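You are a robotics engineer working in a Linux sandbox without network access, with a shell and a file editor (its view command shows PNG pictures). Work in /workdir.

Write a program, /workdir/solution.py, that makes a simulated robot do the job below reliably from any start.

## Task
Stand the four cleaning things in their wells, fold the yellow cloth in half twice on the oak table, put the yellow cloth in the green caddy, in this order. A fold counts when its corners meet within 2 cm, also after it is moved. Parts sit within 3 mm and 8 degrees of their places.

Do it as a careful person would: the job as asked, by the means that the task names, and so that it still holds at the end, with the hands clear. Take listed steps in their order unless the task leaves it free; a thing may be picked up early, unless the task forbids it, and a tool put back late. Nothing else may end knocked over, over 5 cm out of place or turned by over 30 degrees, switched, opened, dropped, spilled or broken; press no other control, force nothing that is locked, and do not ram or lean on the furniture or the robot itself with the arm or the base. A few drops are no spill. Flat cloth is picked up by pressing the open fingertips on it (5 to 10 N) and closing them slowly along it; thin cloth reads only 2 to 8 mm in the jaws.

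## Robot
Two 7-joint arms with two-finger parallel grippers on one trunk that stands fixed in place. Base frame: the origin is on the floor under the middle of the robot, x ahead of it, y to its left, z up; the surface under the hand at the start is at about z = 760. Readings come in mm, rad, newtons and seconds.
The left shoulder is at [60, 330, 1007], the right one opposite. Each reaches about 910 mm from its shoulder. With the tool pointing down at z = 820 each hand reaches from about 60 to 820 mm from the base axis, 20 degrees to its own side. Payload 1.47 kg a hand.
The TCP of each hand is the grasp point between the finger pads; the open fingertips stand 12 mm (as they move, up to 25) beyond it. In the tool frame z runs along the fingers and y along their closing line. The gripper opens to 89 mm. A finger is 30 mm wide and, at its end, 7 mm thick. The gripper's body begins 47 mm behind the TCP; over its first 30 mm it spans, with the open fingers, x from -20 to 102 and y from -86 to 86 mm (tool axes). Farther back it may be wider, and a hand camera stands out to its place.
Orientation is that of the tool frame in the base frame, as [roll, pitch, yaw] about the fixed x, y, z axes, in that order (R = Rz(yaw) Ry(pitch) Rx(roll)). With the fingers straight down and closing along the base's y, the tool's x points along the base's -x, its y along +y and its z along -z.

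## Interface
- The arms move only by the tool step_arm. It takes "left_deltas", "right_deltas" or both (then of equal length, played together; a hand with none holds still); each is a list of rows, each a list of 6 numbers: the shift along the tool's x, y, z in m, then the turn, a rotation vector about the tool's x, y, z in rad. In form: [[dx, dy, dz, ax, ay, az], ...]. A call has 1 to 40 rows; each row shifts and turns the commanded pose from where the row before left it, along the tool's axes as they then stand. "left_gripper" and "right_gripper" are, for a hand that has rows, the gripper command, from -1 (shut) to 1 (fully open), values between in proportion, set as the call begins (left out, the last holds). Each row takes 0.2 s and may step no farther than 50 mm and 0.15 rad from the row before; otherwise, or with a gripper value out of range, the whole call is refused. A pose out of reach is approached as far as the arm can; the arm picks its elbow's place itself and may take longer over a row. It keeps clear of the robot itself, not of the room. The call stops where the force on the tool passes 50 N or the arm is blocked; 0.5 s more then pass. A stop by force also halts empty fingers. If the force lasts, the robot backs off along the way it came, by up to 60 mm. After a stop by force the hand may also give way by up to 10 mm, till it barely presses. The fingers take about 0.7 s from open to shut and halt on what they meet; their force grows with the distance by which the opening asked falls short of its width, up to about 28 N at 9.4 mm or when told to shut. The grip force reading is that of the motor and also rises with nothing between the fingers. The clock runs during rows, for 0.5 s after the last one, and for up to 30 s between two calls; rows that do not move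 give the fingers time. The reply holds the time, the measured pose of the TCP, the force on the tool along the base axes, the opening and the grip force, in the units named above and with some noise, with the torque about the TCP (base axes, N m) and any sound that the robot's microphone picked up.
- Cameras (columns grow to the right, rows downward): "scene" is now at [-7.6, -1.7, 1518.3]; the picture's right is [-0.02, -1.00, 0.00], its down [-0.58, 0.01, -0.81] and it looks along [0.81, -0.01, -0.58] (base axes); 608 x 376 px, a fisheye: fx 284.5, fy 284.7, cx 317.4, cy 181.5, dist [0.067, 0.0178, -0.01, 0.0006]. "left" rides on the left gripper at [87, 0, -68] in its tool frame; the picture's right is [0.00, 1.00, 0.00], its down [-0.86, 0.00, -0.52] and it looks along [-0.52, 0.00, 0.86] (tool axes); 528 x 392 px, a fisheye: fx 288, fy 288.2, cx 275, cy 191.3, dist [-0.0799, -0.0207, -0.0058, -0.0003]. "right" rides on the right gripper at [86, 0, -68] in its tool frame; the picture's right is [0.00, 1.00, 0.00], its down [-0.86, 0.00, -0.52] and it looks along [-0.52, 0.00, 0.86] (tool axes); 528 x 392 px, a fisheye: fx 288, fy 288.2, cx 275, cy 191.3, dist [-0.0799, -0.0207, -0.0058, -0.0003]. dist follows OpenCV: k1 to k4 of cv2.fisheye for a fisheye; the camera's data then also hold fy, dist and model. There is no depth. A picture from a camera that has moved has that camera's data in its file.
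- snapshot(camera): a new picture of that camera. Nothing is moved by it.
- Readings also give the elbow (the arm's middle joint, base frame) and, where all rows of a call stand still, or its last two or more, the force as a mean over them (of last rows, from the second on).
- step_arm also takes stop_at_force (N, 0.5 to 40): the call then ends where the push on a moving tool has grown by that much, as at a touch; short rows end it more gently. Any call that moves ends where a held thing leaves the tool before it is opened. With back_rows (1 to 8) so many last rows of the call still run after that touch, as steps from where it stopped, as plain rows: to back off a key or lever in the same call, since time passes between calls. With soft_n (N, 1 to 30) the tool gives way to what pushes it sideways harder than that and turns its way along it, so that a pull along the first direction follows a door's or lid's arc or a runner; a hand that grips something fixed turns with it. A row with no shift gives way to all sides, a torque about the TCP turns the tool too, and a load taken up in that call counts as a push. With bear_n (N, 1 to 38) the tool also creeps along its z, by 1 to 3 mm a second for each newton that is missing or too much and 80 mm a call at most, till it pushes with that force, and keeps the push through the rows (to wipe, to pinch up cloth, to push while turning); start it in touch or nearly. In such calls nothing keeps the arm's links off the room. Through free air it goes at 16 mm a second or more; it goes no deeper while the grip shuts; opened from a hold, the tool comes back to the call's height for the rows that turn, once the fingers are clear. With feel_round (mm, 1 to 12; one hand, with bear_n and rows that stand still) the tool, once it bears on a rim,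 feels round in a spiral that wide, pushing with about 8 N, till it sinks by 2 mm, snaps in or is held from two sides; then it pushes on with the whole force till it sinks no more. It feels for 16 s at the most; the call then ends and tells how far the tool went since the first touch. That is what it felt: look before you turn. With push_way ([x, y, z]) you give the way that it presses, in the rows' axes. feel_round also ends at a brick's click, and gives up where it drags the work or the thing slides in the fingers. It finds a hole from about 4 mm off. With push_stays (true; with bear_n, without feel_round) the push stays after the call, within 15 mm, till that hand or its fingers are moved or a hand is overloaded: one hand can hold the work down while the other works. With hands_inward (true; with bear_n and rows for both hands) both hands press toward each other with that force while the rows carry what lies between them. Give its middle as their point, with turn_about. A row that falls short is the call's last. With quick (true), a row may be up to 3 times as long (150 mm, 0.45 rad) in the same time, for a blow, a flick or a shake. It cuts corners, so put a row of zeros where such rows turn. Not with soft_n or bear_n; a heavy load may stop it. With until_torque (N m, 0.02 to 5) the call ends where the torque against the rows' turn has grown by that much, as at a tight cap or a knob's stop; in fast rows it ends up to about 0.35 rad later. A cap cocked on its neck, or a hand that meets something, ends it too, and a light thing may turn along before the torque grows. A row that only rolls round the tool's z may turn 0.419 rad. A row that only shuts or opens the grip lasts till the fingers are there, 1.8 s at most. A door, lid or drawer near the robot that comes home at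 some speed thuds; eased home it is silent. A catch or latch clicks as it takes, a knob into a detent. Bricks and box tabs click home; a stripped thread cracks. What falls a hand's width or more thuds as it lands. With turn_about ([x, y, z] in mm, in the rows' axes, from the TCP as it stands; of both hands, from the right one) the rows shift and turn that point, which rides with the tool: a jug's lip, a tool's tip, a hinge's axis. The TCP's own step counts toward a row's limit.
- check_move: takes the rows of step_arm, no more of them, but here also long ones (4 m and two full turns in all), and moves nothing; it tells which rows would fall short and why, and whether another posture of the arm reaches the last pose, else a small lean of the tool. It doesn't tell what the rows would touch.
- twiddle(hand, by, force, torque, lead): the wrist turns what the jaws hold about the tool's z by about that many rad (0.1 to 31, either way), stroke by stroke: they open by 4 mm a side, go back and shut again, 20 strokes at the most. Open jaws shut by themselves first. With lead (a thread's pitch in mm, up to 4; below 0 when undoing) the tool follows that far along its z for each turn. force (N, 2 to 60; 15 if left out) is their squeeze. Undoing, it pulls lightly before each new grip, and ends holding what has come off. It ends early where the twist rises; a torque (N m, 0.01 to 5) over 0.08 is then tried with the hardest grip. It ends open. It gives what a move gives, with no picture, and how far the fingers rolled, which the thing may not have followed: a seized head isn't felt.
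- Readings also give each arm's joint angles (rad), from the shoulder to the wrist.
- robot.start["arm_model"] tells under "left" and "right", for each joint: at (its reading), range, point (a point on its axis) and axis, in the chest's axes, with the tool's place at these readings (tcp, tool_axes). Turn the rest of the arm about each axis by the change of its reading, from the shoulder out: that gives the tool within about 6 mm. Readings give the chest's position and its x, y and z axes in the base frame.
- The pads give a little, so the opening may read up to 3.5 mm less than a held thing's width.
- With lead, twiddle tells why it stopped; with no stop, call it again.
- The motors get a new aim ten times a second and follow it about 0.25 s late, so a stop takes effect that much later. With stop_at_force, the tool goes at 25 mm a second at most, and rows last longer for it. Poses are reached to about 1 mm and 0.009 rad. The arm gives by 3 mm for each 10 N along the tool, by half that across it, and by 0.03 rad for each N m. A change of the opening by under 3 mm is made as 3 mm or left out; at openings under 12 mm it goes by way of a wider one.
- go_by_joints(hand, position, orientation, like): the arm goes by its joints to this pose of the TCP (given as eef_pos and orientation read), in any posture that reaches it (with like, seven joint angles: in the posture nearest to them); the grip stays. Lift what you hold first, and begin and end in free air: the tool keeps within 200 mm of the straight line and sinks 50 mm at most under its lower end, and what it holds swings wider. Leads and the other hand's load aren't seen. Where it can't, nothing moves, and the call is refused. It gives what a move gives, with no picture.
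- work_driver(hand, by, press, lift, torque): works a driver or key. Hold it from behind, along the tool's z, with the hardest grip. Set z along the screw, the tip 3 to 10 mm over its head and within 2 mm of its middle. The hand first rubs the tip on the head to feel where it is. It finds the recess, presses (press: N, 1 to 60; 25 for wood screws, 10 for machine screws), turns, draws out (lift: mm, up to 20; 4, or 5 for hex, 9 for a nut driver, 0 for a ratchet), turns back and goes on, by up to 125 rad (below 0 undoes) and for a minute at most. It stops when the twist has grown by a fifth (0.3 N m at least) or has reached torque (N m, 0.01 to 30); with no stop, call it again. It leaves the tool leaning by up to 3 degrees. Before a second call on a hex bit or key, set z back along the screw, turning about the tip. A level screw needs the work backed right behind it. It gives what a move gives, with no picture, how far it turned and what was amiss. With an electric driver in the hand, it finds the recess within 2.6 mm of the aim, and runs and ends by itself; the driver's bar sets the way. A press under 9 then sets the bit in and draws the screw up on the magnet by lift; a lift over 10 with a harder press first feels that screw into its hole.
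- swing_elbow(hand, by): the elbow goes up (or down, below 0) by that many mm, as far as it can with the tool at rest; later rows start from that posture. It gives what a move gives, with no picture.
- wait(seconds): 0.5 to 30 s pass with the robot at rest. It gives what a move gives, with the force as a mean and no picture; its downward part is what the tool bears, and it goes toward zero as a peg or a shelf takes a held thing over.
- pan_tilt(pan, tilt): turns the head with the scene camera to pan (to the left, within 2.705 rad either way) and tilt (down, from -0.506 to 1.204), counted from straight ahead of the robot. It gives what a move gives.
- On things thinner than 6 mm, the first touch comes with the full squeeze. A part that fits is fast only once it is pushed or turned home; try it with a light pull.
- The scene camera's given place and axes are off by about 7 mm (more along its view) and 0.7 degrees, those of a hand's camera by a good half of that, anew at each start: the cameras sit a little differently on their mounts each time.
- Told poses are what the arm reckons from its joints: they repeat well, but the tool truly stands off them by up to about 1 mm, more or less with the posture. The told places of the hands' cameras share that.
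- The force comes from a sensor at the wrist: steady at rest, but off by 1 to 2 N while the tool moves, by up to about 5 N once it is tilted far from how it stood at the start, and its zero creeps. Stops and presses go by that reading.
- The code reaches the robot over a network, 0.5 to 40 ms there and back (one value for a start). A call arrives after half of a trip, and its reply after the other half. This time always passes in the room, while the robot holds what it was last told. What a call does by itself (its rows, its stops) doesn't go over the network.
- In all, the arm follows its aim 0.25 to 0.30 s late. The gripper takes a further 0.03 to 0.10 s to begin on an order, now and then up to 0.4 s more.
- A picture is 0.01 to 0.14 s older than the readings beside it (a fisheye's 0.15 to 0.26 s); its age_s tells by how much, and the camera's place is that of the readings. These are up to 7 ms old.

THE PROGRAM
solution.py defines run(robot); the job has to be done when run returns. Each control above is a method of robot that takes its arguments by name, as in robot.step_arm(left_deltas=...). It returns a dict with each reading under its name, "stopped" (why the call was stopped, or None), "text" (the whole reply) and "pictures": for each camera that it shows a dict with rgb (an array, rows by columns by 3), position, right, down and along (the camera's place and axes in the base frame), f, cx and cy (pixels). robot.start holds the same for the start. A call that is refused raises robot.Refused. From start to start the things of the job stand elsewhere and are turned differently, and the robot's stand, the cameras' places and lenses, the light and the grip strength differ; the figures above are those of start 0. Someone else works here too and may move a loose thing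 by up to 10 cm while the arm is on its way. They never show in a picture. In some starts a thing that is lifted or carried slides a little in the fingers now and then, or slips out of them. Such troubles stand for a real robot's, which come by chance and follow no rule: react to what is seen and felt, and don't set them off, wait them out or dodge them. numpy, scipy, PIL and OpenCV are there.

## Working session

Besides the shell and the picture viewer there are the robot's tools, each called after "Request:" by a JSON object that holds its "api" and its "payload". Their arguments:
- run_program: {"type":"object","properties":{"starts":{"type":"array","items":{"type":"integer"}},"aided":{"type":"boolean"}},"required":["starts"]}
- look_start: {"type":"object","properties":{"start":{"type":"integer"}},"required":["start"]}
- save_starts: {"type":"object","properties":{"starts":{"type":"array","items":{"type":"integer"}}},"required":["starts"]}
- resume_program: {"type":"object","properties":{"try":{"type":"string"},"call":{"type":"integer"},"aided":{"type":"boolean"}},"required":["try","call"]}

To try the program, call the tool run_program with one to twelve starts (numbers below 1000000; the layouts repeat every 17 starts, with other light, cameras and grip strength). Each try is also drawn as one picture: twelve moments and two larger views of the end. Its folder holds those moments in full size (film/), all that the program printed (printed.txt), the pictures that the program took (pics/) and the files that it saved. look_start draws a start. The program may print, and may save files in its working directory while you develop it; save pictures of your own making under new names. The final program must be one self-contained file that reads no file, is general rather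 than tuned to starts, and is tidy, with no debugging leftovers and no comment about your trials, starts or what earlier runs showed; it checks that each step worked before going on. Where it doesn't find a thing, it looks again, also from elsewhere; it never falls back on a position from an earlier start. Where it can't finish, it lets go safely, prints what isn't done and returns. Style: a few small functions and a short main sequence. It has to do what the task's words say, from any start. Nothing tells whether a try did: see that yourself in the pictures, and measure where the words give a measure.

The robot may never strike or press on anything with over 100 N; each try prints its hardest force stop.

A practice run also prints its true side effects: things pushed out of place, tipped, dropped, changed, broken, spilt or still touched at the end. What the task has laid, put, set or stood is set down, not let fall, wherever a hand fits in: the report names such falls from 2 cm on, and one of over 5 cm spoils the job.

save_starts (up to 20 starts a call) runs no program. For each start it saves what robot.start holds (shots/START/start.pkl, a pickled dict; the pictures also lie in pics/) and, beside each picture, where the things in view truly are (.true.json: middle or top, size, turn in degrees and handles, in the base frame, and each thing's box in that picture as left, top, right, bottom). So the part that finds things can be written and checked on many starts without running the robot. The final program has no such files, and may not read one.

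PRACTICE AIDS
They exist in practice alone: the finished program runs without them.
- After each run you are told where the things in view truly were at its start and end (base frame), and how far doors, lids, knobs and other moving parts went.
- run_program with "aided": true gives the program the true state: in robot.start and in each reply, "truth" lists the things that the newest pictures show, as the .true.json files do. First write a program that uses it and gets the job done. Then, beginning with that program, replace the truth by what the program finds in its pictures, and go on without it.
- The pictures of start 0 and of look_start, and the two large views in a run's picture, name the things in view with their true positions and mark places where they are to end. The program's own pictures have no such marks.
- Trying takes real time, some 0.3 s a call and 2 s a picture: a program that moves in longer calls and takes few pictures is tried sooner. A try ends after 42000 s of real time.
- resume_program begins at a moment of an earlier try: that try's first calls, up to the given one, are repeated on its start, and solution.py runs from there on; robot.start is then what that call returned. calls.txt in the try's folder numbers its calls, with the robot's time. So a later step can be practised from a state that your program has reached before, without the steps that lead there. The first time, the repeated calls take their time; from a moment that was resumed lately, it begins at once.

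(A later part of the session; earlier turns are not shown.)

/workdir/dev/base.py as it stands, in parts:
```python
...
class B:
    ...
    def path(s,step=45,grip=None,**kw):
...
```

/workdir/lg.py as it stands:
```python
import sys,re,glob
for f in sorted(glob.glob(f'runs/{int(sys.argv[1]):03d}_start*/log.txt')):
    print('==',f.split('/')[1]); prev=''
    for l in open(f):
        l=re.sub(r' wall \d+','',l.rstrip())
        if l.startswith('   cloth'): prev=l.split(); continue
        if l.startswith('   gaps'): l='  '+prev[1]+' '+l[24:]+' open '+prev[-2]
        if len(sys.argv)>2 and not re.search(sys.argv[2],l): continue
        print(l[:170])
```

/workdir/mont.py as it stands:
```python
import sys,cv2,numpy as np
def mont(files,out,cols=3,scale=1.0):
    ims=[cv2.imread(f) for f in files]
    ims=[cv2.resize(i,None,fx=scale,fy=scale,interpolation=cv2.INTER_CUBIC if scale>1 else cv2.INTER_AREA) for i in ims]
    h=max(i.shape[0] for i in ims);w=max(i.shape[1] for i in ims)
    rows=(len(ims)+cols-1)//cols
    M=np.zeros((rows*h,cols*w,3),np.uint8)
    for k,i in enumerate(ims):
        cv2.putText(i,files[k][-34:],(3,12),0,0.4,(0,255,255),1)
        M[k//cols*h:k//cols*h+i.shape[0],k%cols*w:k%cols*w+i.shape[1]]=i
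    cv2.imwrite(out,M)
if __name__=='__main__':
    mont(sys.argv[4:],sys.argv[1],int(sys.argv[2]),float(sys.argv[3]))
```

Request:
{"api": "run_program", "payload": {"starts": [0,4,7,11,5,2], "aided": true}}

```text
start 0: the program ran to its end; ended at 157 s after 90 calls; force stops 0; side effects: none; picture: runs/024_start0/film.png
truly, at the start (base frame, mm): green caddy middle [556.0, 246.0, 773.0], turned -87.0 degrees; screen spray middle [718.0, 230.0, 818.0], turned 180.0 degrees; alcohol bottle middle [601.0, 478.0, 805.0], turned -126.0 degrees; swab tube middle [761.0, 455.0, 804.0], turned 131.0 degrees; lens brush middle [615.0, 419.0, 805.0], turned -114.0 degrees; yellow cloth middle [586.0, -190.0, 775.0], its own corners [[614.0, -122.0, 767.0], [551.0, -170.0, 761.0], [543.0, -313.0, 761.0], [700.0, -167.0, 762.0]], 27% lying open; green caddy top [557.0, 217.0, 764.0], turned -87.0 degrees; fan tester switch middle [755.0, 58.0, 788.0], turned to -9.0 degrees (shut -9.0, open 9.0); fan tester middle [791.0, 50.0, 776.0], turned -90.0 degrees; mains connector middle [765.0, 173.0, 767.0], turned 0.0 degrees; fan tester battery middle [832.0, 50.0, 771.0], turned -90.0 degrees
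truly, at the end (base frame, mm): green caddy middle [556.0, 246.0, 773.0], turned -87.0 degrees; screen spray middle [718.0, 230.0, 818.0], turned 180.0 degrees; alcohol bottle middle [601.0, 478.0, 805.0], turned -126.0 degrees; swab tube middle [761.0, 455.0, 804.0], turned 131.0 degrees; lens brush middle [615.0, 419.0, 805.0], turned -114.0 degrees; yellow cloth middle [531.0, 214.0, 774.0], its own corners [[500.0, 127.0, 784.0], [490.0, 141.0, 778.0], [494.0, 134.0, 775.0], [488.0, 155.0, 781.0]], 24% lying open; oak table top [970.0, -320.0, 760.0], turned -90.0 degrees; green caddy top [557.0, 217.0, 764.0], turned -87.0 degrees; cover screw middle [615.0, -638.0, 799.0], turned -94.0 degrees; cross screwdriver middle [505.0, -730.0, 775.0], turned -88.0 degrees; cover screw middle [655.0, -641.0, 799.0], turned -94.0 degrees; brick cover middle [630.0, -715.0, 797.0], turned -94.0 degrees; grey power brick middle [630.0, -715.0, 777.0], turned -94.0 degrees; cover screw middle [605.0, -790.0, 799.0], turned -94.0 degrees; cover screw middle [644.0, -792.0, 799.0], turned -94.0 degrees; mains connector middle [765.0, 173.0, 767.0], turned 0.0 degrees
truly, parts that move: fan tester switch turns from -9 (shut) to 9 (open) degrees: -9 at the start, -9 to -9 on the way, -9 at the end; current dial turns from 0 (shut) to 240 (open) degrees: -0 at the start, -0 to -0 on the way, -0 at the end; quiet fan rotor turns from 0 (shut) to 360 (open) degrees: 0 at the start, 0 to 0 on the way, 0 at the end; blower rotor turns from 0 (shut) to 360 (open) degrees: 0 at the start, 0 to 0 on the way, 0 at the end; load switch turns from -9 (shut) to 9 (open) degrees: -9 at the start, -9 to -9 on the way, -9 at the end

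start 4: the program ran to its end; ended at 155 s after 95 calls; force stops 0; side effects: none; picture: runs/024_start4/film.png
truly, at the start (base frame, mm): green caddy middle [454.0, 161.0, 773.0], turned -90.0 degrees; screen spray middle [701.0, 235.0, 818.0], turned 43.0 degrees; alcohol bottle middle [397.0, 371.0, 805.0], turned -63.0 degrees; swab tube middle [456.0, 377.0, 804.0], turned -136.0 degrees; lens brush middle [696.0, 388.0, 805.0], turned -99.0 degrees; yellow cloth middle [473.0, -270.0, 777.0], its own corners [[504.0, -208.0, 761.0], [432.0, -256.0, 761.0], [405.0, -385.0, 761.0], [579.0, -250.0, 761.0]], 27% lying open; green caddy top [454.0, 132.0, 764.0], turned -90.0 degrees; mains connector middle [665.0, 123.0, 767.0], turned 0.0 degrees; fan tester switch middle [655.0, 8.0, 788.0], turned to -9.0 degrees (shut -9.0, open 9.0); fan tester middle [690.0, 0.0, 776.0], turned -90.0 degrees; load switch middle [779.0, 131.0, 818.0], turned to -9.0 degrees (shut -9.0, open 9.0)
truly, at the end (base frame, mm): green caddy middle [454.0, 161.0, 773.0], turned -90.0 degrees; screen spray middle [701.0, 235.0, 818.0], turned 43.0 degrees; alcohol bottle middle [397.0, 371.0, 805.0], turned -63.0 degrees; swab tube middle [456.0, 377.0, 804.0], turned -136.0 degrees; lens brush middle [696.0, 388.0, 805.0], turned -99.0 degrees; yellow cloth middle [452.0, 128.0, 771.0], its own corners [[395.0, 46.0, 791.0], [400.0, 40.0, 781.0], [409.0, 39.0, 776.0], [416.0, 93.0, 765.0]], 25% lying open; oak table top [870.0, -370.0, 760.0], turned -90.0 degrees; green caddy top [454.0, 132.0, 764.0], turned -90.0 degrees; cover screw middle [515.0, -688.0, 799.0], turned -94.0 degrees; cover screw middle [555.0, -691.0, 799.0], turned -94.0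 degrees; brick cover middle [530.0, -765.0, 797.0], turned -94.0 degrees; cross screwdriver middle [405.0, -780.0, 775.0], turned -88.0 degrees; grey power brick middle [530.0, -765.0, 777.0], turned -94.0 degrees; cover screw middle [505.0, -840.0, 799.0], turned -94.0 degrees; parts dish middle [665.0, -540.0, 770.0], turned -90.0 degrees; cover screw middle [544.0, -842.0, 799.0], turned -94.0 degrees
truly, parts that move: fan tester switch turns from -9 (shut) to 9 (open) degrees: -9 at the start, -9 to -9 on the way, -9 at the end; load switch turns from -9 (shut) to 9 (open) degrees: -9 at the start, -9 to -9 on the way, -9 at the end; current dial turns from 0 (shut) to 240 (open) degrees: -0 at the start, -0 to -0 on the way, -0 at the end; quiet fan rotor turns from 0 (shut) to 360 (open) degrees: 0 at the start, 0 to 0 on the way, 0 at the end; blower rotor turns from 0 (shut) to 360 (open) degrees: 0 at the start, 0 to 0 on the way, 0 at the end

start 7: the program ran to its end; ended at 183 s after 111 calls; force stops 0; side effects: none; picture: runs/024_start7/film.png
truly, at the start (base frame, mm): green caddy middle [597.0, 51.0, 773.0], turned -94.0 degrees; screen spray middle [697.0, 237.0, 818.0], turned 176.0 degrees; alcohol bottle middle [568.0, 318.0, 805.0], turned 33.0 degrees; swab tube middle [778.0, 268.0, 804.0], turned -141.0 degrees; lens brush middle [610.0, 215.0, 805.0], turned -107.0 degrees; yellow cloth middle [598.0, -306.0, 774.0], its own corners [[617.0, -236.0, 761.0], [557.0, -301.0, 761.0], [596.0, -440.0, 761.0], [692.0, -270.0, 761.0]], 25% lying open; green caddy top [595.0, 22.0, 764.0], turned -94.0 degrees
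truly, at the end (base frame, mm): green caddy middle [598.0, 51.0, 773.0], turned -94.0 degrees; screen spray middle [697.0, 237.0, 818.0], turned 176.0 degrees; alcohol bottle middle [568.0, 318.0, 805.0], turned 33.0 degrees; swab tube middle [778.0, 268.0, 804.0], turned -141.0 degrees; lens brush middle [610.0, 215.0, 805.0], turned -107.0 degrees; yellow cloth middle [600.0, 33.0, 778.0], its own corners [[541.0, -26.0, 794.0], [544.0, -67.0, 781.0], [567.0, -69.0, 777.0], [592.0, 186.0, 787.0]], 31% lying open; oak table top [970.0, -420.0, 760.0], turned -90.0 degrees; green caddy top [596.0, 22.0, 764.0], turned -94.0 degrees; cover screw middle [615.0, -738.0, 799.0], turned -94.0 degrees; fan tester switch middle [755.0, -42.0, 788.0], turned to -9.0 degrees (shut -9.0, open 9.0); mains connector middle [765.0, 73.0, 767.0], turned 0.0 degrees; cover screw middle [655.0, -741.0, 799.0], turned -94.0 degrees; cross screwdriver middle [505.0, -830.0, 775.0], turned -88.0 degrees; fan tester middle [790.0, -50.0, 776.0], turned -90.0 degrees; brick cover middle [630.0, -815.0, 797.0], turned -94.0 degrees; grey power brick middle [630.0, -815.0, 777.0], turned -94.0 degrees
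truly, parts that move: fan tester switch turns from -9 (shut) to 9 (open) degrees: -9 at the start, -9 to -9 on the way, -9 at the end; current dial turns from 0 (shut) to 240 (open) degrees: -0 at the start, -0 to -0 on the way, -0 at the end; load switch turns from -9 (shut) to 9 (open) degrees: -9 at the start, -9 to -9 on the way, -9 at the end; quiet fan rotor turns from 0 (shut) to 360 (open) degrees: 0 at the start, 0 to 0 on the way, 0 at the end

start 11: the program ran to its end; ended at 158 s after 89 calls; force stops 0; side effects: none; picture: runs/024_start11/film.png
truly, at the start (base frame, mm): green caddy middle [575.0, 162.0, 773.0], turned 114.0 degrees; screen spray middle [506.0, 408.0, 818.0], turned -118.0 degrees; alcohol bottle middle [600.0, 359.0, 805.0], turned -151.0 degrees; swab tube middle [781.0, 446.0, 804.0], turned 82.0 degrees; lens brush middle [683.0, 392.0, 805.0], turned -90.0 degrees; yellow cloth middle [594.0, -161.0, 776.0], its own corners [[600.0, -96.0, 771.0], [562.0, -157.0, 761.0], [595.0, -280.0, 761.0], [678.0, -93.0, 761.0]], 25% lying open; green caddy top [563.0, 188.0, 764.0], turned 114.0 degrees
truly, at the end (base frame, mm): green caddy middle [575.0, 162.0, 773.0], turned 114.0 degrees; screen spray middle [506.0, 408.0, 818.0], turned -118.0 degrees; alcohol bottle middle [600.0, 359.0, 805.0], turned -151.0 degrees; swab tube middle [781.0, 446.0, 804.0], turned 82.0 degrees; lens brush middle [683.0, 392.0, 805.0], turned -90.0 degrees; yellow cloth middle [590.0, 172.0, 782.0], its own corners [[658.0, 261.0, 761.0], [466.0, 180.0, 765.0], [508.0, 206.0, 765.0], [671.0, 203.0, 794.0]], 30% lying open; oak table top [970.0, -370.0, 760.0], turned -90.0 degrees; green caddy top [563.0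, 188.0, 764.0], turned 114.0 degrees; cover screw middle [615.0, -688.0, 799.0], turned -94.0 degrees; cross screwdriver middle [505.0, -780.0, 775.0], turned -88.0 degrees; cover screw middle [655.0, -691.0, 799.0], turned -94.0 degrees; brick cover middle [630.0, -765.0, 797.0], turned -94.0 degrees; grey power brick middle [630.0, -765.0, 777.0], turned -94.0 degrees; mains connector middle [765.0, 123.0, 767.0], turned 0.0 degrees; cover screw middle [605.0, -840.0, 799.0], turned -94.0 degrees; fan tester switch middle [755.0, 8.0, 788.0], turned to -9.0 degrees (shut -9.0, open 9.0)
truly, parts that move: fan tester switch turns from -9 (shut) to 9 (open) degrees: -9 at the start, -9 to -9 on the way, -9 at the end; current dial turns from 0 (shut) to 240 (open) degrees: -0 at the start, -0 to -0 on the way, -0 at the end; load switch turns from -9 (shut) to 9 (open) degrees: -9 at the start, -9 to -9 on the way, -9 at the end; blower rotor turns from 0 (shut) to 360 (open) degrees: 0 at the start, 0 to 0 on the way, 0 at the end; quiet fan rotor turns from 0 (shut) to 360 (open) degrees: 0 at the start, 0 to 0 on the way, 0 at the end

start 5: the program ran to its end; ended at 157 s after 90 calls; force stops 0; side effects: none; picture: runs/024_start5/film.png
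truly, at the start (base frame, mm): green caddy middle [532.0, 247.0, 773.0], turned -172.0 degrees; screen spray middle [577.0, 442.0, 818.0], turned 170.0 degrees; alcohol bottle middle [724.0, 472.0, 805.0], turned -3.0 degrees; swab tube middle [482.0, 467.0, 804.0], turned 84.0 degrees; lens brush middle [716.0, 394.0, 805.0], turned -84.0 degrees; yellow cloth middle [547.0, -99.0, 777.0], its own corners [[581.0, -36.0, 768.0], [516.0, -81.0, 761.0], [515.0, -222.0, 761.0], [649.0, -79.0, 762.0]], 25% lying open; green caddy top [503.0, 243.0, 764.0], turned -172.0 degrees; fan tester switch middle [705.0, 58.0, 788.0], turned to -9.0 degrees (shut -9.0, open 9.0); fan tester middle [741.0, 50.0, 776.0], turned -90.0 degrees; mains connector middle [715.0, 173.0, 767.0], turned 0.0 degrees; fan tester battery middle [782.0, 50.0, 771.0], turned -90.0 degrees; current dial middle [827.0, 123.0, 825.0], turned to -0.0 degrees (shut 0.0, open 240.0)
truly, at the end (base frame, mm): green caddy middle [532.0, 247.0, 773.0], turned -172.0 degrees; screen spray middle [577.0, 442.0, 818.0], turned 170.0 degrees; alcohol bottle middle [724.0, 472.0, 805.0], turned -3.0 degrees; swab tube middle [482.0, 467.0, 804.0], turned 84.0 degrees; lens brush middle [716.0, 394.0, 805.0], turned -84.0 degrees; yellow cloth middle [528.0, 199.0, 776.0], its own corners [[447.0, 292.0, 766.0], [410.0, 264.0, 766.0], [539.0, 106.0, 763.0], [560.0, 141.0, 761.0]], 34% lying open; oak table top [920.0, -320.0, 760.0], turned -90.0 degrees; green caddy top [503.0, 243.0, 764.0], turned -172.0 degrees; cover screw middle [565.0, -638.0, 799.0], turned -94.0 degrees; cover screw middle [605.0, -641.0, 799.0], turned -94.0 degrees; cross screwdriver middle [455.0, -730.0, 775.0], turned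 -88.0 degrees; brick cover middle [580.0, -715.0, 797.0], turned -94.0 degrees; grey power brick middle [580.0, -715.0, 777.0], turned -94.0 degrees; cover screw middle [555.0, -790.0, 799.0], turned -94.0 degrees; cover screw middle [594.0, -792.0, 799.0], turned -94.0 degrees; mains connector middle [715.0, 173.0, 767.0], turned 0.0 degrees
truly, parts that move: fan tester switch turns from -9 (shut) to 9 (open) degrees: -9 at the start, -9 to -9 on the way, -9 at the end; current dial turns from 0 (shut) to 240 (open) degrees: -0 at the start, -0 to -0 on the way, -0 at the end; blower rotor turns from 0 (shut) to 360 (open) degrees: 0 at the start, 0 to 0 on the way, 0 at the end; load switch turns from -9 (shut) to 9 (open) degrees: -9 at the start, -9 to -9 on the way, -9 at the end

start 2: the program ran to its end; ended at 170 s after 101 calls; force stops 0; side effects: none; picture: runs/024_start2/film.png
truly, at the start (base frame, mm): green caddy middle [591.0, 18.0, 773.0], turned -105.0 degrees; screen spray middle [544.0, 333.0, 818.0], turned 149.0 degrees; alcohol bottle middle [539.0, 224.0, 805.0], turned -149.0 degrees; swab tube middle [726.0, 286.0, 804.0], turned 84.0 degrees; lens brush middle [788.0, 270.0, 805.0], turned -53.0 degrees; yellow cloth middle [547.0, -363.0, 775.0], its own corners [[544.0, -278.0, 767.0], [511.0, -359.0, 761.0], [529.0, -490.0, 761.0], [638.0, -295.0, 761.0]], 29% lying open; green caddy top [584.0, -10.0, 764.0], turned -105.0 degrees
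truly, at the end (base frame, mm): green caddy middle [576.0, 44.0, 773.0], turned -104.0 degrees; screen spray middle [544.0, 333.0, 818.0], turned 149.0 degrees; alcohol bottle middle [539.0, 224.0, 805.0], turned -149.0 degrees; swab tube middle [726.0, 286.0, 804.0], turned 84.0 degrees; lens brush middle [788.0, 270.0, 805.0], turned -53.0 degrees; yellow cloth middle [574.0, 19.0, 778.0], its own corners [[510.0, -33.0, 803.0], [501.0, -58.0, 786.0], [495.0, -62.0, 774.0], [592.0, 125.0, 788.0]], 26% lying open; oak table top [970.0, -470.0, 760.0], turned -90.0 degrees; green caddy top [569.0, 16.0, 764.0], turned -104.0 degrees; cover screw middle [615.0, -788.0, 799.0], turned -94.0 degrees; fan tester switch middle [755.0, -92.0, 788.0], turned to -9.0 degrees (shut -9.0, open 9.0); mains connector middle [765.0, 23.0, 767.0], turned 0.0 degrees; cover screw middle [655.0, -791.0, 799.0], turned -94.0 degrees; cross screwdriver middle [505.0, -880.0, 775.0], turned -88.0 degrees; fan tester middle [790.0, -100.0, 776.0], turned -90.0 degrees; brick cover middle [630.0, -865.0, 797.0], turned -94.0 degrees; grey power brick middle [630.0, -865.0, 777.0], turned -94.0 degrees
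truly, parts that move: fan tester switch turns from -9 (shut) to 9 (open) degrees: -9 at the start, -9 to -9 on the way, -9 at the end; current dial turns from 0 (shut) to 240 (open) degrees: -0 at the start, -0 to -0 on the way, -0 at the end; blower rotor turns from 0 (shut) to 360 (open) degrees: 0 at the start, 0 to 0 on the way, 0 at the end; load switch turns from -9 (shut) to 9 (open) degrees: -9 at the start, -9 to -9 on the way, -9 at the end; quiet fan rotor turns from 0 (shut) to 360 (open) degrees: 0 at the start, 0 to 0 on the way, 0 at the end
```

```bash
cd /workdir; python lg.py 24 'legs|FOLD|depth|face|gripped|joints|mid|goal|laid2|free|EDGE|hang3|laid3|MOVED|SHORT|STOP|File' | cut -c1-160
```

```text
== 024_start0
SHORT left [0.1, 1.3, -8.8, -0.0, 0.0, 0.0]
== legs 72 {'left': 3.6, 'right': 4.0} [-112.19, 113.73, -113.12, 116.06] moved [33.54, -30.39, 30.99, -25.97]
== FOLD1 03 12 01 23 [15, 8, 290, 283] max 297 open 0.47 top 786.0 [[401, -187, 745], [690, -187, 766], [697, -183, 766], [414, -183, 751]] t 91.9
depth 26.5 0.0 az 0.0 pull 55
  joints face [0.71, 0.76, 0.59, 2.04, -1.9, 1.38, 1.01]
 face [[398, -181, 759], [690, -187, 766], [697, -183, 766], [411, -177, 759]] 0.46 l[408, -126, 778] F-0.3 w12.4 g28.1 t 98.8
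== gripped 03 12 01 23 [14, 8, 292, 286] max 299 open 0.46 top 786.0 [[398, -181, 759], [690, -187, 766], [697, -183, 766], [411, -177, 759]] t 98.8
  joints lift [0.1, 0.47, 1.06, 1.92, -0.8, 1.0, -0.03]
  joints mid [0.12, 0.67, 1.02, 1.63, -0.67, 1.18, -0.26]
== mid 03 12 01 23 [16, 10, 206, 203] max 213 open 0.29 top 916.0 [[414, -172, 881], [584, -187, 766], [593, -183, 766], [429, -176, 886]] t 103.4
goal [556.0, -125.0] 584.52
== laid2 03 12 01 23 [15, 10, 53, 49] max 61 open 0.24 top 819.0 [[535, -174, 781], [584, -187, 767], [593, -183, 766], [549, -176, 787]] t 109.5
== free 03 12 01 23 [28, 10, 24, 18] max 28 open 0.26 top 805.0 [[606, -184, 773], [584, -187, 764], [593, -183, 765], [578, -184, 774]] t 112.1
== FOLD2 03 12 01 23 [28, 10, 24, 18] max 28 open 0.26 top 805.0 [[606, -184, 773], [584, -187, 764], [593, -183, 765], [578, -184, 774]] t 117.3
== EDGE 03 12 01 23 [31, 10, 24, 23] max 31 open 0.26 top 792.0 [[396, -183, 770], [406, -163, 762], [404, -173, 760], [411, -156, 774]] t 130.2
  joints face [0.8, 0.84, 0.56, 1.87, -1.86, 1.38, 0.94]
 face [[399, -185, 782], [408, -164, 776], [407, -174, 775], [410, -157, 777]] 0.26 l[407, -170, 777] F0.9 w4.3 g28.6 t 139.1
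== gripped 03 12 01 23 [30, 10, 24, 17] max 30 open 0.26 top 792.0 [[399, -185, 782], [408, -164, 776], [407, -174, 775], [410, -157, 777]] t 139.1
  joints up [0.39, 0.74, 0.94, 1.11, -0.76, 1.48, -0.36]
== hang3 03 12 01 23 [30, 10, 22, 18] max 30 open 0.1 top 1073.0 [[496, -69, 1073], [494, -49, 1063], [494, -59, 1066], [496, -42, 1061]] t 143.9
== laid3 03 12 01 23 [29, 11, 21, 20] max 29 open 0.22 top 805.0 [[514, 148, 804], [501, 162, 795], [508, 153, 796], [497, 169, 794]] t 151.2
== MOVED 03 12 01 23 [31, 9, 18, 23] max 31 open 0.24 top 805.0 [[500, 127, 784], [490, 141, 778], [494, 134, 775], [488, 155, 781]] t 156.7
== 024_start11
== legs 72 {'left': 4.0, 'right': 4.0} [-116.15, 115.87, -114.95, 117.1] moved [30.01, -27.01, 28.0, -21.99]
== FOLD1 03 12 01 23 [14, 6, 285, 281] max 289 open 0.46 top 776.0 [[400, -231, 741], [684, -228, 764], [688, -225, 761], [409, -226, 732]] t 93.2
depth 33.36 0.41 az -0.07 pull 55
  joints face [1.5, 0.74, -0.29, 1.91, -1.59, 0.88, 1.06]
 face [[413, -211, 740], [684, -228, 764], [688, -225, 761], [412, -218, 736]] 0.44 l[407, -168, 777] F1.0 w8.8 g28.0 t 101.9
== gripped 03 12 01 23 [8, 6, 273, 277] max 277 open 0.44 top 778.0 [[413, -211, 740], [684, -228, 764], [688, -225, 761], [412, -218, 736]] t 101.9
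  joints lift [0.99, 0.34, 0.07, 1.86, -0.32, 0.78, -0.31]
  joints mid [0.83, 0.48, 0.12, 1.59, -0.09, 0.98, -0.58]
== mid 03 12 01 23 [117, 13, 194, 169] max 204 open 0.32 top 907.0 [[410, -190, 841], [583, -231, 764], [594, -225, 761], [427, -236, 735]] t 106.5
goal [542.72, -168.32] 592.12
== laid2 03 12 01 23 [100, 13, 86, 179] max 179 open 0.3 top 801.0 [[502, -203, 767], [583, -231, 764], [594, -225, 761], [419, -237, 723]] t 113.3
== free 03 12 01 23 [110, 13, 69, 172] max 172 open 0.3 top 794.0 [[517, -214, 776], [583, -231, 764], [594, -225, 761], [428, -247, 721]] t 115.8
== FOLD2 03 12 01 23 [111, 13, 69, 173] max 173 open 0.3 top 794.0 [[517, -214, 776], [583, -231, 764], [594, -225, 761], [427, -247, 721]] t 120.9
== EDGE 03 12 01 23 [139, 14, 68, 203] max 203 open 0.34 top 787.0 [[445, -154, 784], [400, -199, 761], [401, -212, 757], [459, -18, 761]] t 133.2
  joints face [1.21, 0.7, 0.04, 1.95, -1.67, 1.09, 1.02]
 face [[448, -157, 788], [401, -197, 766], [400, -211, 760], [459, -18, 761]] 0.33 l[409, -145, 777] F0.4 w2.1 g28.3 t 140.5
== gripped 03 12 01 23 [142, 15, 66, 202] max 202 open 0.33 top 788.0 [[448, -157, 788], [401, -197, 766], [400, -211, 760], [459, -18, 761]] t 140.5
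  joints up [0.64, 0.5, 0.36, 1.27, -0.35, 1.3, -0.54]
== hang3 03 12 01 23 [83, 34, 244, 227] max 250 open 0.13 top 1054.0 [[434, -53, 821], [462, -128, 1052], [459, -99, 1034], [517, -55, 819]] t 144.7
== laid3 03 12 01 23 [68, 49, 209, 168] max 209 open 0.3 top 833.0 [[658, 261, 761], [466, 179, 765], [506, 207, 765], [671, 203, 794]] t 151.7
== MOVED 03 12 01 23 [68, 49, 208, 166] max 208 open 0.3 top 832.0 [[658, 261, 761], [466, 180, 765], [508, 206, 765], [671, 203, 794]] t 158.3
== 024_start2
SHORT right [0.6, -0.15, -7.0, -0.0, -0.0, -0.0]
== legs 72 {'left': 3.5, 'right': 3.9} [-113.64, 113.36, -115.29, 85.71] moved [31.0, -35.0, 29.0, -2.0]
== FOLD1 03 12 01 23 [7, 8, 289, 292] max 295 open 0.48 top 777.0 [[404, -287, 748], [693, -284, 763], [699, -279, 763], [408, -282, 745]] t 102.9
depth 21.45 0.59 az -0.21 pull 100
  joints face [1.83, 0.96, -0.74, 1.8, -1.45, 0.52, 1.1]
 face [[403, -287, 770], [691, -284, 763], [697, -279, 763], [409, -282, 742]] 0.48 l[407, -220, 778] F4.2 w1.6 g27.7 t 110.8
== gripped 03 12 01 23 [29, 8, 288, 289] max 294 open 0.48 top 780.0 [[403, -287, 770], [691, -284, 763], [697, -279, 763], [409, -282, 742]] t 110.8
  joints lift [1.05, 0.35, 0.1, 1.88, -0.31, 0.63, -0.22]
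  joints mid [0.87, 0.47, 0.19, 1.66, -0.06, 0.8, -0.51]
== mid 03 12 01 23 [179, 11, 234, 250] max 250 open 0.32 top 909.0 [[360, -281, 903], [547, -285, 762], [557, -280, 763], [312, -241, 735]] t 116.7
goal [523.93, -222.79] 592.25
== laid2 03 12 01 23 [195, 11, 42, 199] max 199 open 0.27 top 804.0 [[537, -286, 803], [548, -286, 762], [557, -280, 764], [369, -231, 720]] t 123.8
== free 03 12 01 23 [195, 12, 6, 196] max 196 open 0.26 top 799.0 [[552, -287, 766], [547, -286, 763], [557, -280, 761], [374, -234, 708]] t 126.2
== FOLD2 03 12 01 23 [195, 12, 6, 196] max 196 open 0.26 top 799.0 [[552, -287, 766], [547, -286, 763], [557, -280, 761], [374, -234, 708]] t 131.6
== EDGE 03 12 01 23 [200, 11, 8, 205] max 205 open 0.3 top 786.0 [[403, -265, 766], [407, -262, 760], [405, -273, 759], [549, -128, 776]] t 144.9
  joints face [1.41, 0.9, -0.15, 1.59, -1.43, 1.01, 0.84]
 face [[405, -267, 774], [409, -262, 774], [407, -273, 771], [547, -128, 776]] 0.3 l[408, -233, 778] F3.0 w2.7 g28.2 t 151.9
== gripped 03 12 01 23 [199, 12, 6, 202] max 202 open 0.3 top 786.0 [[405, -267, 774], [409, -262, 774], [407, -273, 771], [547, -128, 776]] t 151.9
  joints up [0.93, 1.04, 0.32, 0.34, -0.46, 1.67, -0.57]
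== hang3 03 12 01 23 [240, 31, 23, 223] max 242 open 0.12 top 1068.0 [[506, -167, 1068], [489, -182, 1064], [469, -163, 1050], [496, -86, 842]] t 157.0
== laid3 03 12 01 23 [178, 27, 19, 203] max 203 open 0.25 top 819.0 [[519, -36, 805], [516, -52, 795], [496, -54, 777], [592, 125, 788]] t 163.8
== MOVED 03 12 01 23 [179, 14, 32, 211] max 211 open 0.26 top 819.0 [[510, -33, 803], [501, -58, 786], [495, -62, 774], [592, 125, 788]] t 170.0
== 024_start4
== legs 72 {'left': 4.0, 'right': 3.2} [-114.11, 117.84, -114.61, 90.34] moved [29.02, -27.96, 30.01, 3.97]
== FOLD1 03 12 01 23 [7, 9, 287, 289] max 293 open 0.48 top 775.0 [[306, -188, 745], [592, -186, 765], [598, -180, 762], [310, -184, 741]] t 93.0
depth 25.61 0.6 az 0.0 pull 0
  joints face [1.36, 0.62, 0.12, 2.09, -1.53, 1.23, 1.11]
 face [[319, -173, 740], [591, -186, 765], [598, -180, 762], [320, -182, 736]] 0.47 l[309, -125, 777] F0.1 w2.1 g28.0 t 99.9
== gripped 03 12 01 23 [10, 10, 273, 279] max 280 open 0.47 top 779.0 [[319, -173, 740], [591, -186, 765], [598, -180, 762], [320, -182, 736]] t 99.9
  joints lift [0.84, 0.2, 0.28, 2.03, -0.41, 0.84, -0.18]
  joints mid [0.71, 0.34, 0.29, 1.79, -0.18, 0.99, -0.49]
== mid 03 12 01 23 [126, 29, 239, 288] max 288 open 0.38 top 911.0 [[350, -154, 883], [553, -194, 764], [577, -177, 764], [290, -200, 782]] t 103.2
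goal [532.76, -125.83] 568.69
== laid2 03 12 01 23 [109, 29, 59, 174] max 174 open 0.3 top 806.0 [[501, -167, 772], [553, -194, 764], [577, -177, 764], [411, -228, 761]] t 109.6
== free 03 12 01 23 [158, 29, 15, 174] max 174 open 0.31 top 797.0 [[564, -189, 772], [553, -194, 763], [577, -177, 764], [411, -228, 761]] t 112.2
== FOLD2 03 12 01 23 [158, 29, 15, 174] max 174 open 0.31 top 797.0 [[564, -189, 772], [553, -194, 763], [577, -177, 764], [411, -228, 761]] t 117.8
== EDGE 03 12 01 23 [157, 31, 14, 174] max 174 open 0.31 top 788.0 [[302, -166, 768], [304, -154, 762], [304, -185, 764], [360, -20, 761]] t 130.2
  joints face [1.06, 0.68, 0.44, 2.08, -1.65, 1.39, 1.09]
 face [[306, -167, 784], [308, -155, 779], [305, -185, 769], [360, -20, 761]] 0.31 l[309, -131, 778] F0.4 w2.9 g27.8 t 137.7
== gripped 03 12 01 23 [158, 32, 13, 174] max 174 open 0.31 top 788.0 [[306, -167, 784], [308, -155, 779], [305, -185, 769], [360, -20, 761]] t 137.7
  joints up [0.44, 0.26, 0.67, 1.64, -0.36, 1.22, -0.38]
== hang3 03 12 01 23 [264, 52, 13, 223] max 264 open 0.14 top 1070.0 [[405, -70, 1070], [396, -79, 1066], [354, -59, 1043], [314, -11, 829]] t 142.2
== laid3 03 12 01 23 [48, 27, 14, 55] max 55 open 0.24 top 806.0 [[418, 68, 806], [415, 56, 799], [410, 39, 778], [415, 92, 764]] t 149.0
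== MOVED 03 12 01 23 [58, 10, 13, 56] max 58 open 0.25 top 797.0 [[395, 46, 791], [400, 40, 781], [409, 39, 776], [416, 93, 765]] t 154.8
== 024_start5
== legs 72 {'left': 3.7, 'right': 3.1} [-115.78, 118.12, -113.64, 100.29] moved [29.0, -23.94, 29.99, 7.93]
== FOLD1 03 12 01 23 [12, 12, 282, 279] max 290 open 0.48 top 777.0 [[354, -188, 739], [635, -185, 767], [643, -179, 761], [365, -184, 736]] t 93.1
depth 31.83 0.82 az 0.0 pull 0
  joints face [0.84, 0.73, 0.56, 2.07, -1.78, 1.42, 1.06]
 face [[363, -171, 742], [635, -185, 767], [643, -179, 761], [368, -181, 734]] 0.46 l[359, -125, 778] F-2.3 w2.5 g27.3 t 100.3
== gripped 03 12 01 23 [14, 12, 274, 276] max 281 open 0.46 top 778.0 [[363, -171, 742], [635, -185, 767], [643, -179, 761], [368, -181, 734]] t 100.3
  joints lift [0.18, 0.44, 0.96, 1.9, -0.74, 0.98, -0.05]
  joints mid [0.17, 0.63, 0.94, 1.62, -0.61, 1.15, -0.3]
== mid 03 12 01 23 [132, 34, 223, 280] max 280 open 0.36 top 910.0 [[415, -175, 894], [595, -194, 763], [623, -175, 762], [346, -208, 787]] t 103.6
goal [564.31, -125.13] 590.83
== laid2 03 12 01 23 [100, 34, 66, 176] max 176 open 0.32 top 806.0 [[538, -175, 791], [595, -194, 763], [623, -175, 762], [453, -219, 761]] t 109.8
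== free 03 12 01 23 [108, 33, 43, 176] max 176 open 0.32 top 802.0 [[554, -185, 776], [595, -193, 764], [623, -175, 762], [453, -220, 762]] t 112.3
== FOLD2 03 12 01 23 [108, 33, 43, 176] max 176 open 0.32 top 802.0 [[554, -185, 776], [595, -193, 764], [623, -175, 762], [453, -220, 762]] t 117.7
== EDGE 03 12 01 23 [105, 35, 49, 182] max 182 open 0.32 top 799.0 [[380, -166, 774], [368, -212, 763], [384, -243, 762], [368, -62, 763]] t 130.2
  joints face [-1.1, -0.94, 2.34, 1.93, -1.03, 0.64, 0.86]
 face [[379, -166, 770], [371, -211, 772], [384, -243, 764], [368, -62, 763]] 0.32 l[358, -172, 778] F-2.0 w2.8 g26.9 t 138.0
== gripped 03 12 01 23 [105, 35, 46, 182] max 182 open 0.32 top 799.0 [[379, -166, 770], [371, -211, 772], [384, -243, 764], [368, -62, 763]] t 138.0
  joints up [-1.77, -0.47, 2.62, 1.35, 0.08, 1.25, -0.68]
== hang3 03 12 01 23 [274, 289, 42, 112] max 290 open 0.11 top 1047.0 [[446, -48, 1041], [455, -89, 1047], [425, -125, 762], [433, -14, 769]] t 142.6
== laid3 03 12 01 23 [185, 198, 46, 41] max 204 open 0.34 top 805.0 [[451, 290, 774], [416, 260, 779], [539, 106, 763], [560, 141, 761]] t 149.3
== MOVED 03 12 01 23 [189, 204, 46, 41] max 208 open 0.34 top 805.0 [[447, 292, 766], [410, 264, 766], [539, 106, 763], [560, 141, 761]] t 157.0
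== 024_start7
SHORT right [-0.0, -0.31, -8.4, 0.01, 0.0, -0.0]
SHORT left [-5.3, -8.47, 1.88, -0.01, -0.0, -0.02]
SHORT right [-0.1, 12.05, 0.58, 0.02, -0.0, 0.01]
SHORT left [5.1, 8.63, -1.42, 0.01, 0.0, 0.02]
SHORT right [-0.1, -10.55, 0.08, -0.01, 0.0, -0.02]
== legs 72 {'left': 3.6, 'right': 4.4} [-116.27, 116.88, -115.29, 83.82] moved [29.01, -24.08, 29.01, -26.01]
== FOLD1 03 12 01 23 [10, 5, 288, 285] max 291 open 0.47 top 774.0 [[405, -239, 744], [692, -237, 766], [695, -233, 764], [411, -233, 738]] t 116.8
depth 25.36 0.2 az -0.09 pull 70
  joints face [1.0, 0.74, 0.29, 1.91, -1.84, 1.18, 1.02]
 face [[408, -230, 751], [692, -237, 766], [695, -233, 764], [413, -231, 737]] 0.46 l[407, -174, 777] F-0.2 w2.1 g24.8 t 126.1
== gripped 03 12 01 23 [15, 5, 284, 283] max 287 open 0.46 top 776.0 [[408, -230, 751], [692, -237, 766], [695, -233, 764], [413, -231, 737]] t 126.1
  joints lift [0.49, 0.4, 0.67, 1.86, -0.61, 0.84, -0.09]
  joints mid [0.4, 0.57, 0.7, 1.6, -0.43, 1.01, -0.35]
== mid 03 12 01 23 [167, 13, 221, 184] max 231 open 0.33 top 906.0 [[397, -235, 890], [579, -223, 766], [591, -217, 765], [414, -248, 724]] t 131.2
goal [547.43, -160.13] 585.97
== laid2 03 12 01 23 [161, 14, 26, 175] max 175 open 0.28 top 801.0 [[569, -219, 789], [579, -224, 765], [591, -217, 765], [423, -251, 730]] t 138.5
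== free 03 12 01 23 [167, 13, 14, 175] max 175 open 0.29 top 792.0 [[580, -209, 768], [579, -223, 765], [591, -217, 765], [424, -253, 729]] t 140.9
== FOLD2 03 12 01 23 [168, 13, 14, 176] max 176 open 0.29 top 792.0 [[580, -209, 768], [579, -223, 765], [591, -217, 765], [423, -253, 729]] t 146.1
== EDGE 03 12 01 23 [178, 15, 16, 187] max 187 open 0.31 top 807.0 [[413, -215, 768], [402, -204, 764], [399, -219, 763], [475, -49, 781]] t 158.7
  joints face [0.91, 0.8, 0.43, 1.85, -1.8, 1.31, 0.95]
 face [[416, -215, 780], [406, -206, 778], [402, -219, 775], [475, -50, 781]] 0.3 l[409, -171, 778] F0.0 w2.7 g25.0 t 166.7
== gripped 03 12 01 23 [175, 14, 14, 184] max 184 open 0.3 top 807.0 [[416, -215, 780], [406, -206, 778], [402, -219, 775], [475, -50, 781]] t 166.7
  joints up [0.48, 0.69, 0.78, 1.1, -0.65, 1.44, -0.41]
== hang3 03 12 01 23 [237, 18, 43, 270] max 270 open 0.14 top 1069.0 [[516, -107, 1053], [493, -140, 1069], [487, -156, 1063], [569, -48, 830]] t 171.2
== laid3 03 12 01 23 [210, 24, 37, 255] max 255 open 0.31 top 819.0 [[554, -21, 798], [555, -58, 799], [569, -69, 783], [592, 185, 787]] t 177.9
== MOVED 03 12 01 23 [218, 23, 43, 256] max 258 open 0.31 top 819.0 [[541, -26, 794], [544, -67, 781], [567, -69, 777], [592, 186, 787]] t 183.1
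```

```bash
cd /workdir; ls runs/024_start0/pics/*left.png runs/024_start4/pics/*left.png; python - <<'E'
import glob,sys
sys.path.insert(0,'.')
from mont import mont
fs=[sorted(glob.glob(f'runs/024_start{s}/pics/*left.png'))[1] for s in (0,11,2,4,5,7)]
mont(fs,'v/a.png',3,1.0)
E
```

```text
runs/024_start0/pics/000_left.png
runs/024_start0/pics/068_left.png
runs/024_start0/pics/076_left.png
runs/024_start0/pics/080_left.png
runs/024_start0/pics/101_left.png
runs/024_start0/pics/106_left.png
runs/024_start0/pics/111_left.png
runs/024_start4/pics/000_left.png
runs/024_start4/pics/074_left.png
runs/024_start4/pics/081_left.png
runs/024_start4/pics/085_left.png
runs/024_start4/pics/106_left.png
runs/024_start4/pics/111_left.png
runs/024_start4/pics/116_left.png
```

View /workdir/v/a.png

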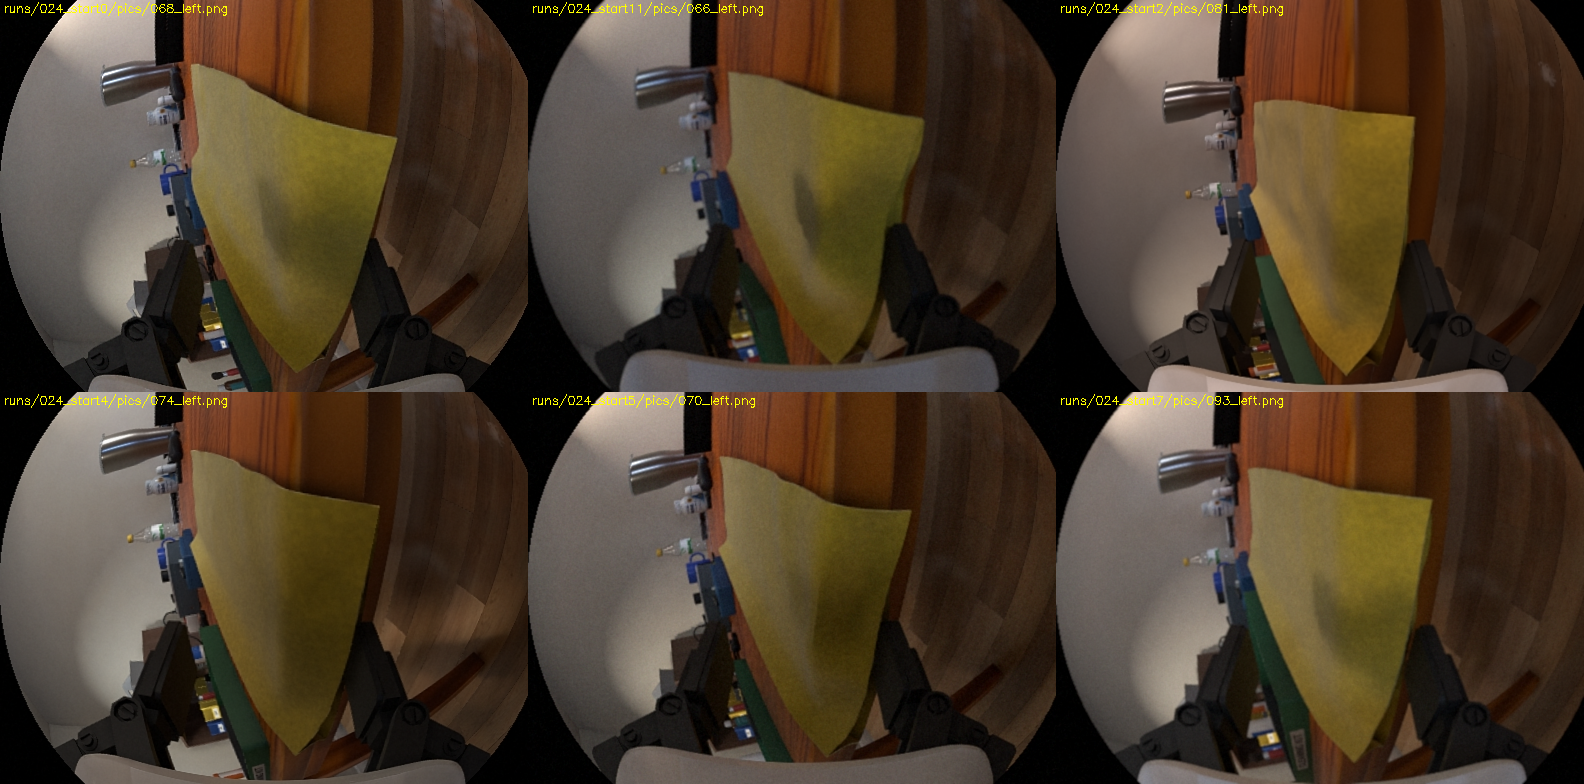

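```bash
cd /workdir; ls runs/024_start0/pics/ | grep png | tr '\n' ' '; p=runs/024_start0/pics; python mont.py v/a.png 3 1.0 $(ls $p/*right.png | tail -4) $(ls $p/*left.png | tail -2)
```

```text
000_left.png 000_right.png 000_scene.png 004_right.png 011_right.png 022_right.png 043_right.png 064_right.png 068_left.png 075_right.png 076_left.png 077_scene.png 079_right.png 080_left.png 086_right.png 094_right.png 101_left.png 102_scene.png 104_scene.png 106_left.png 111_left.png 
```

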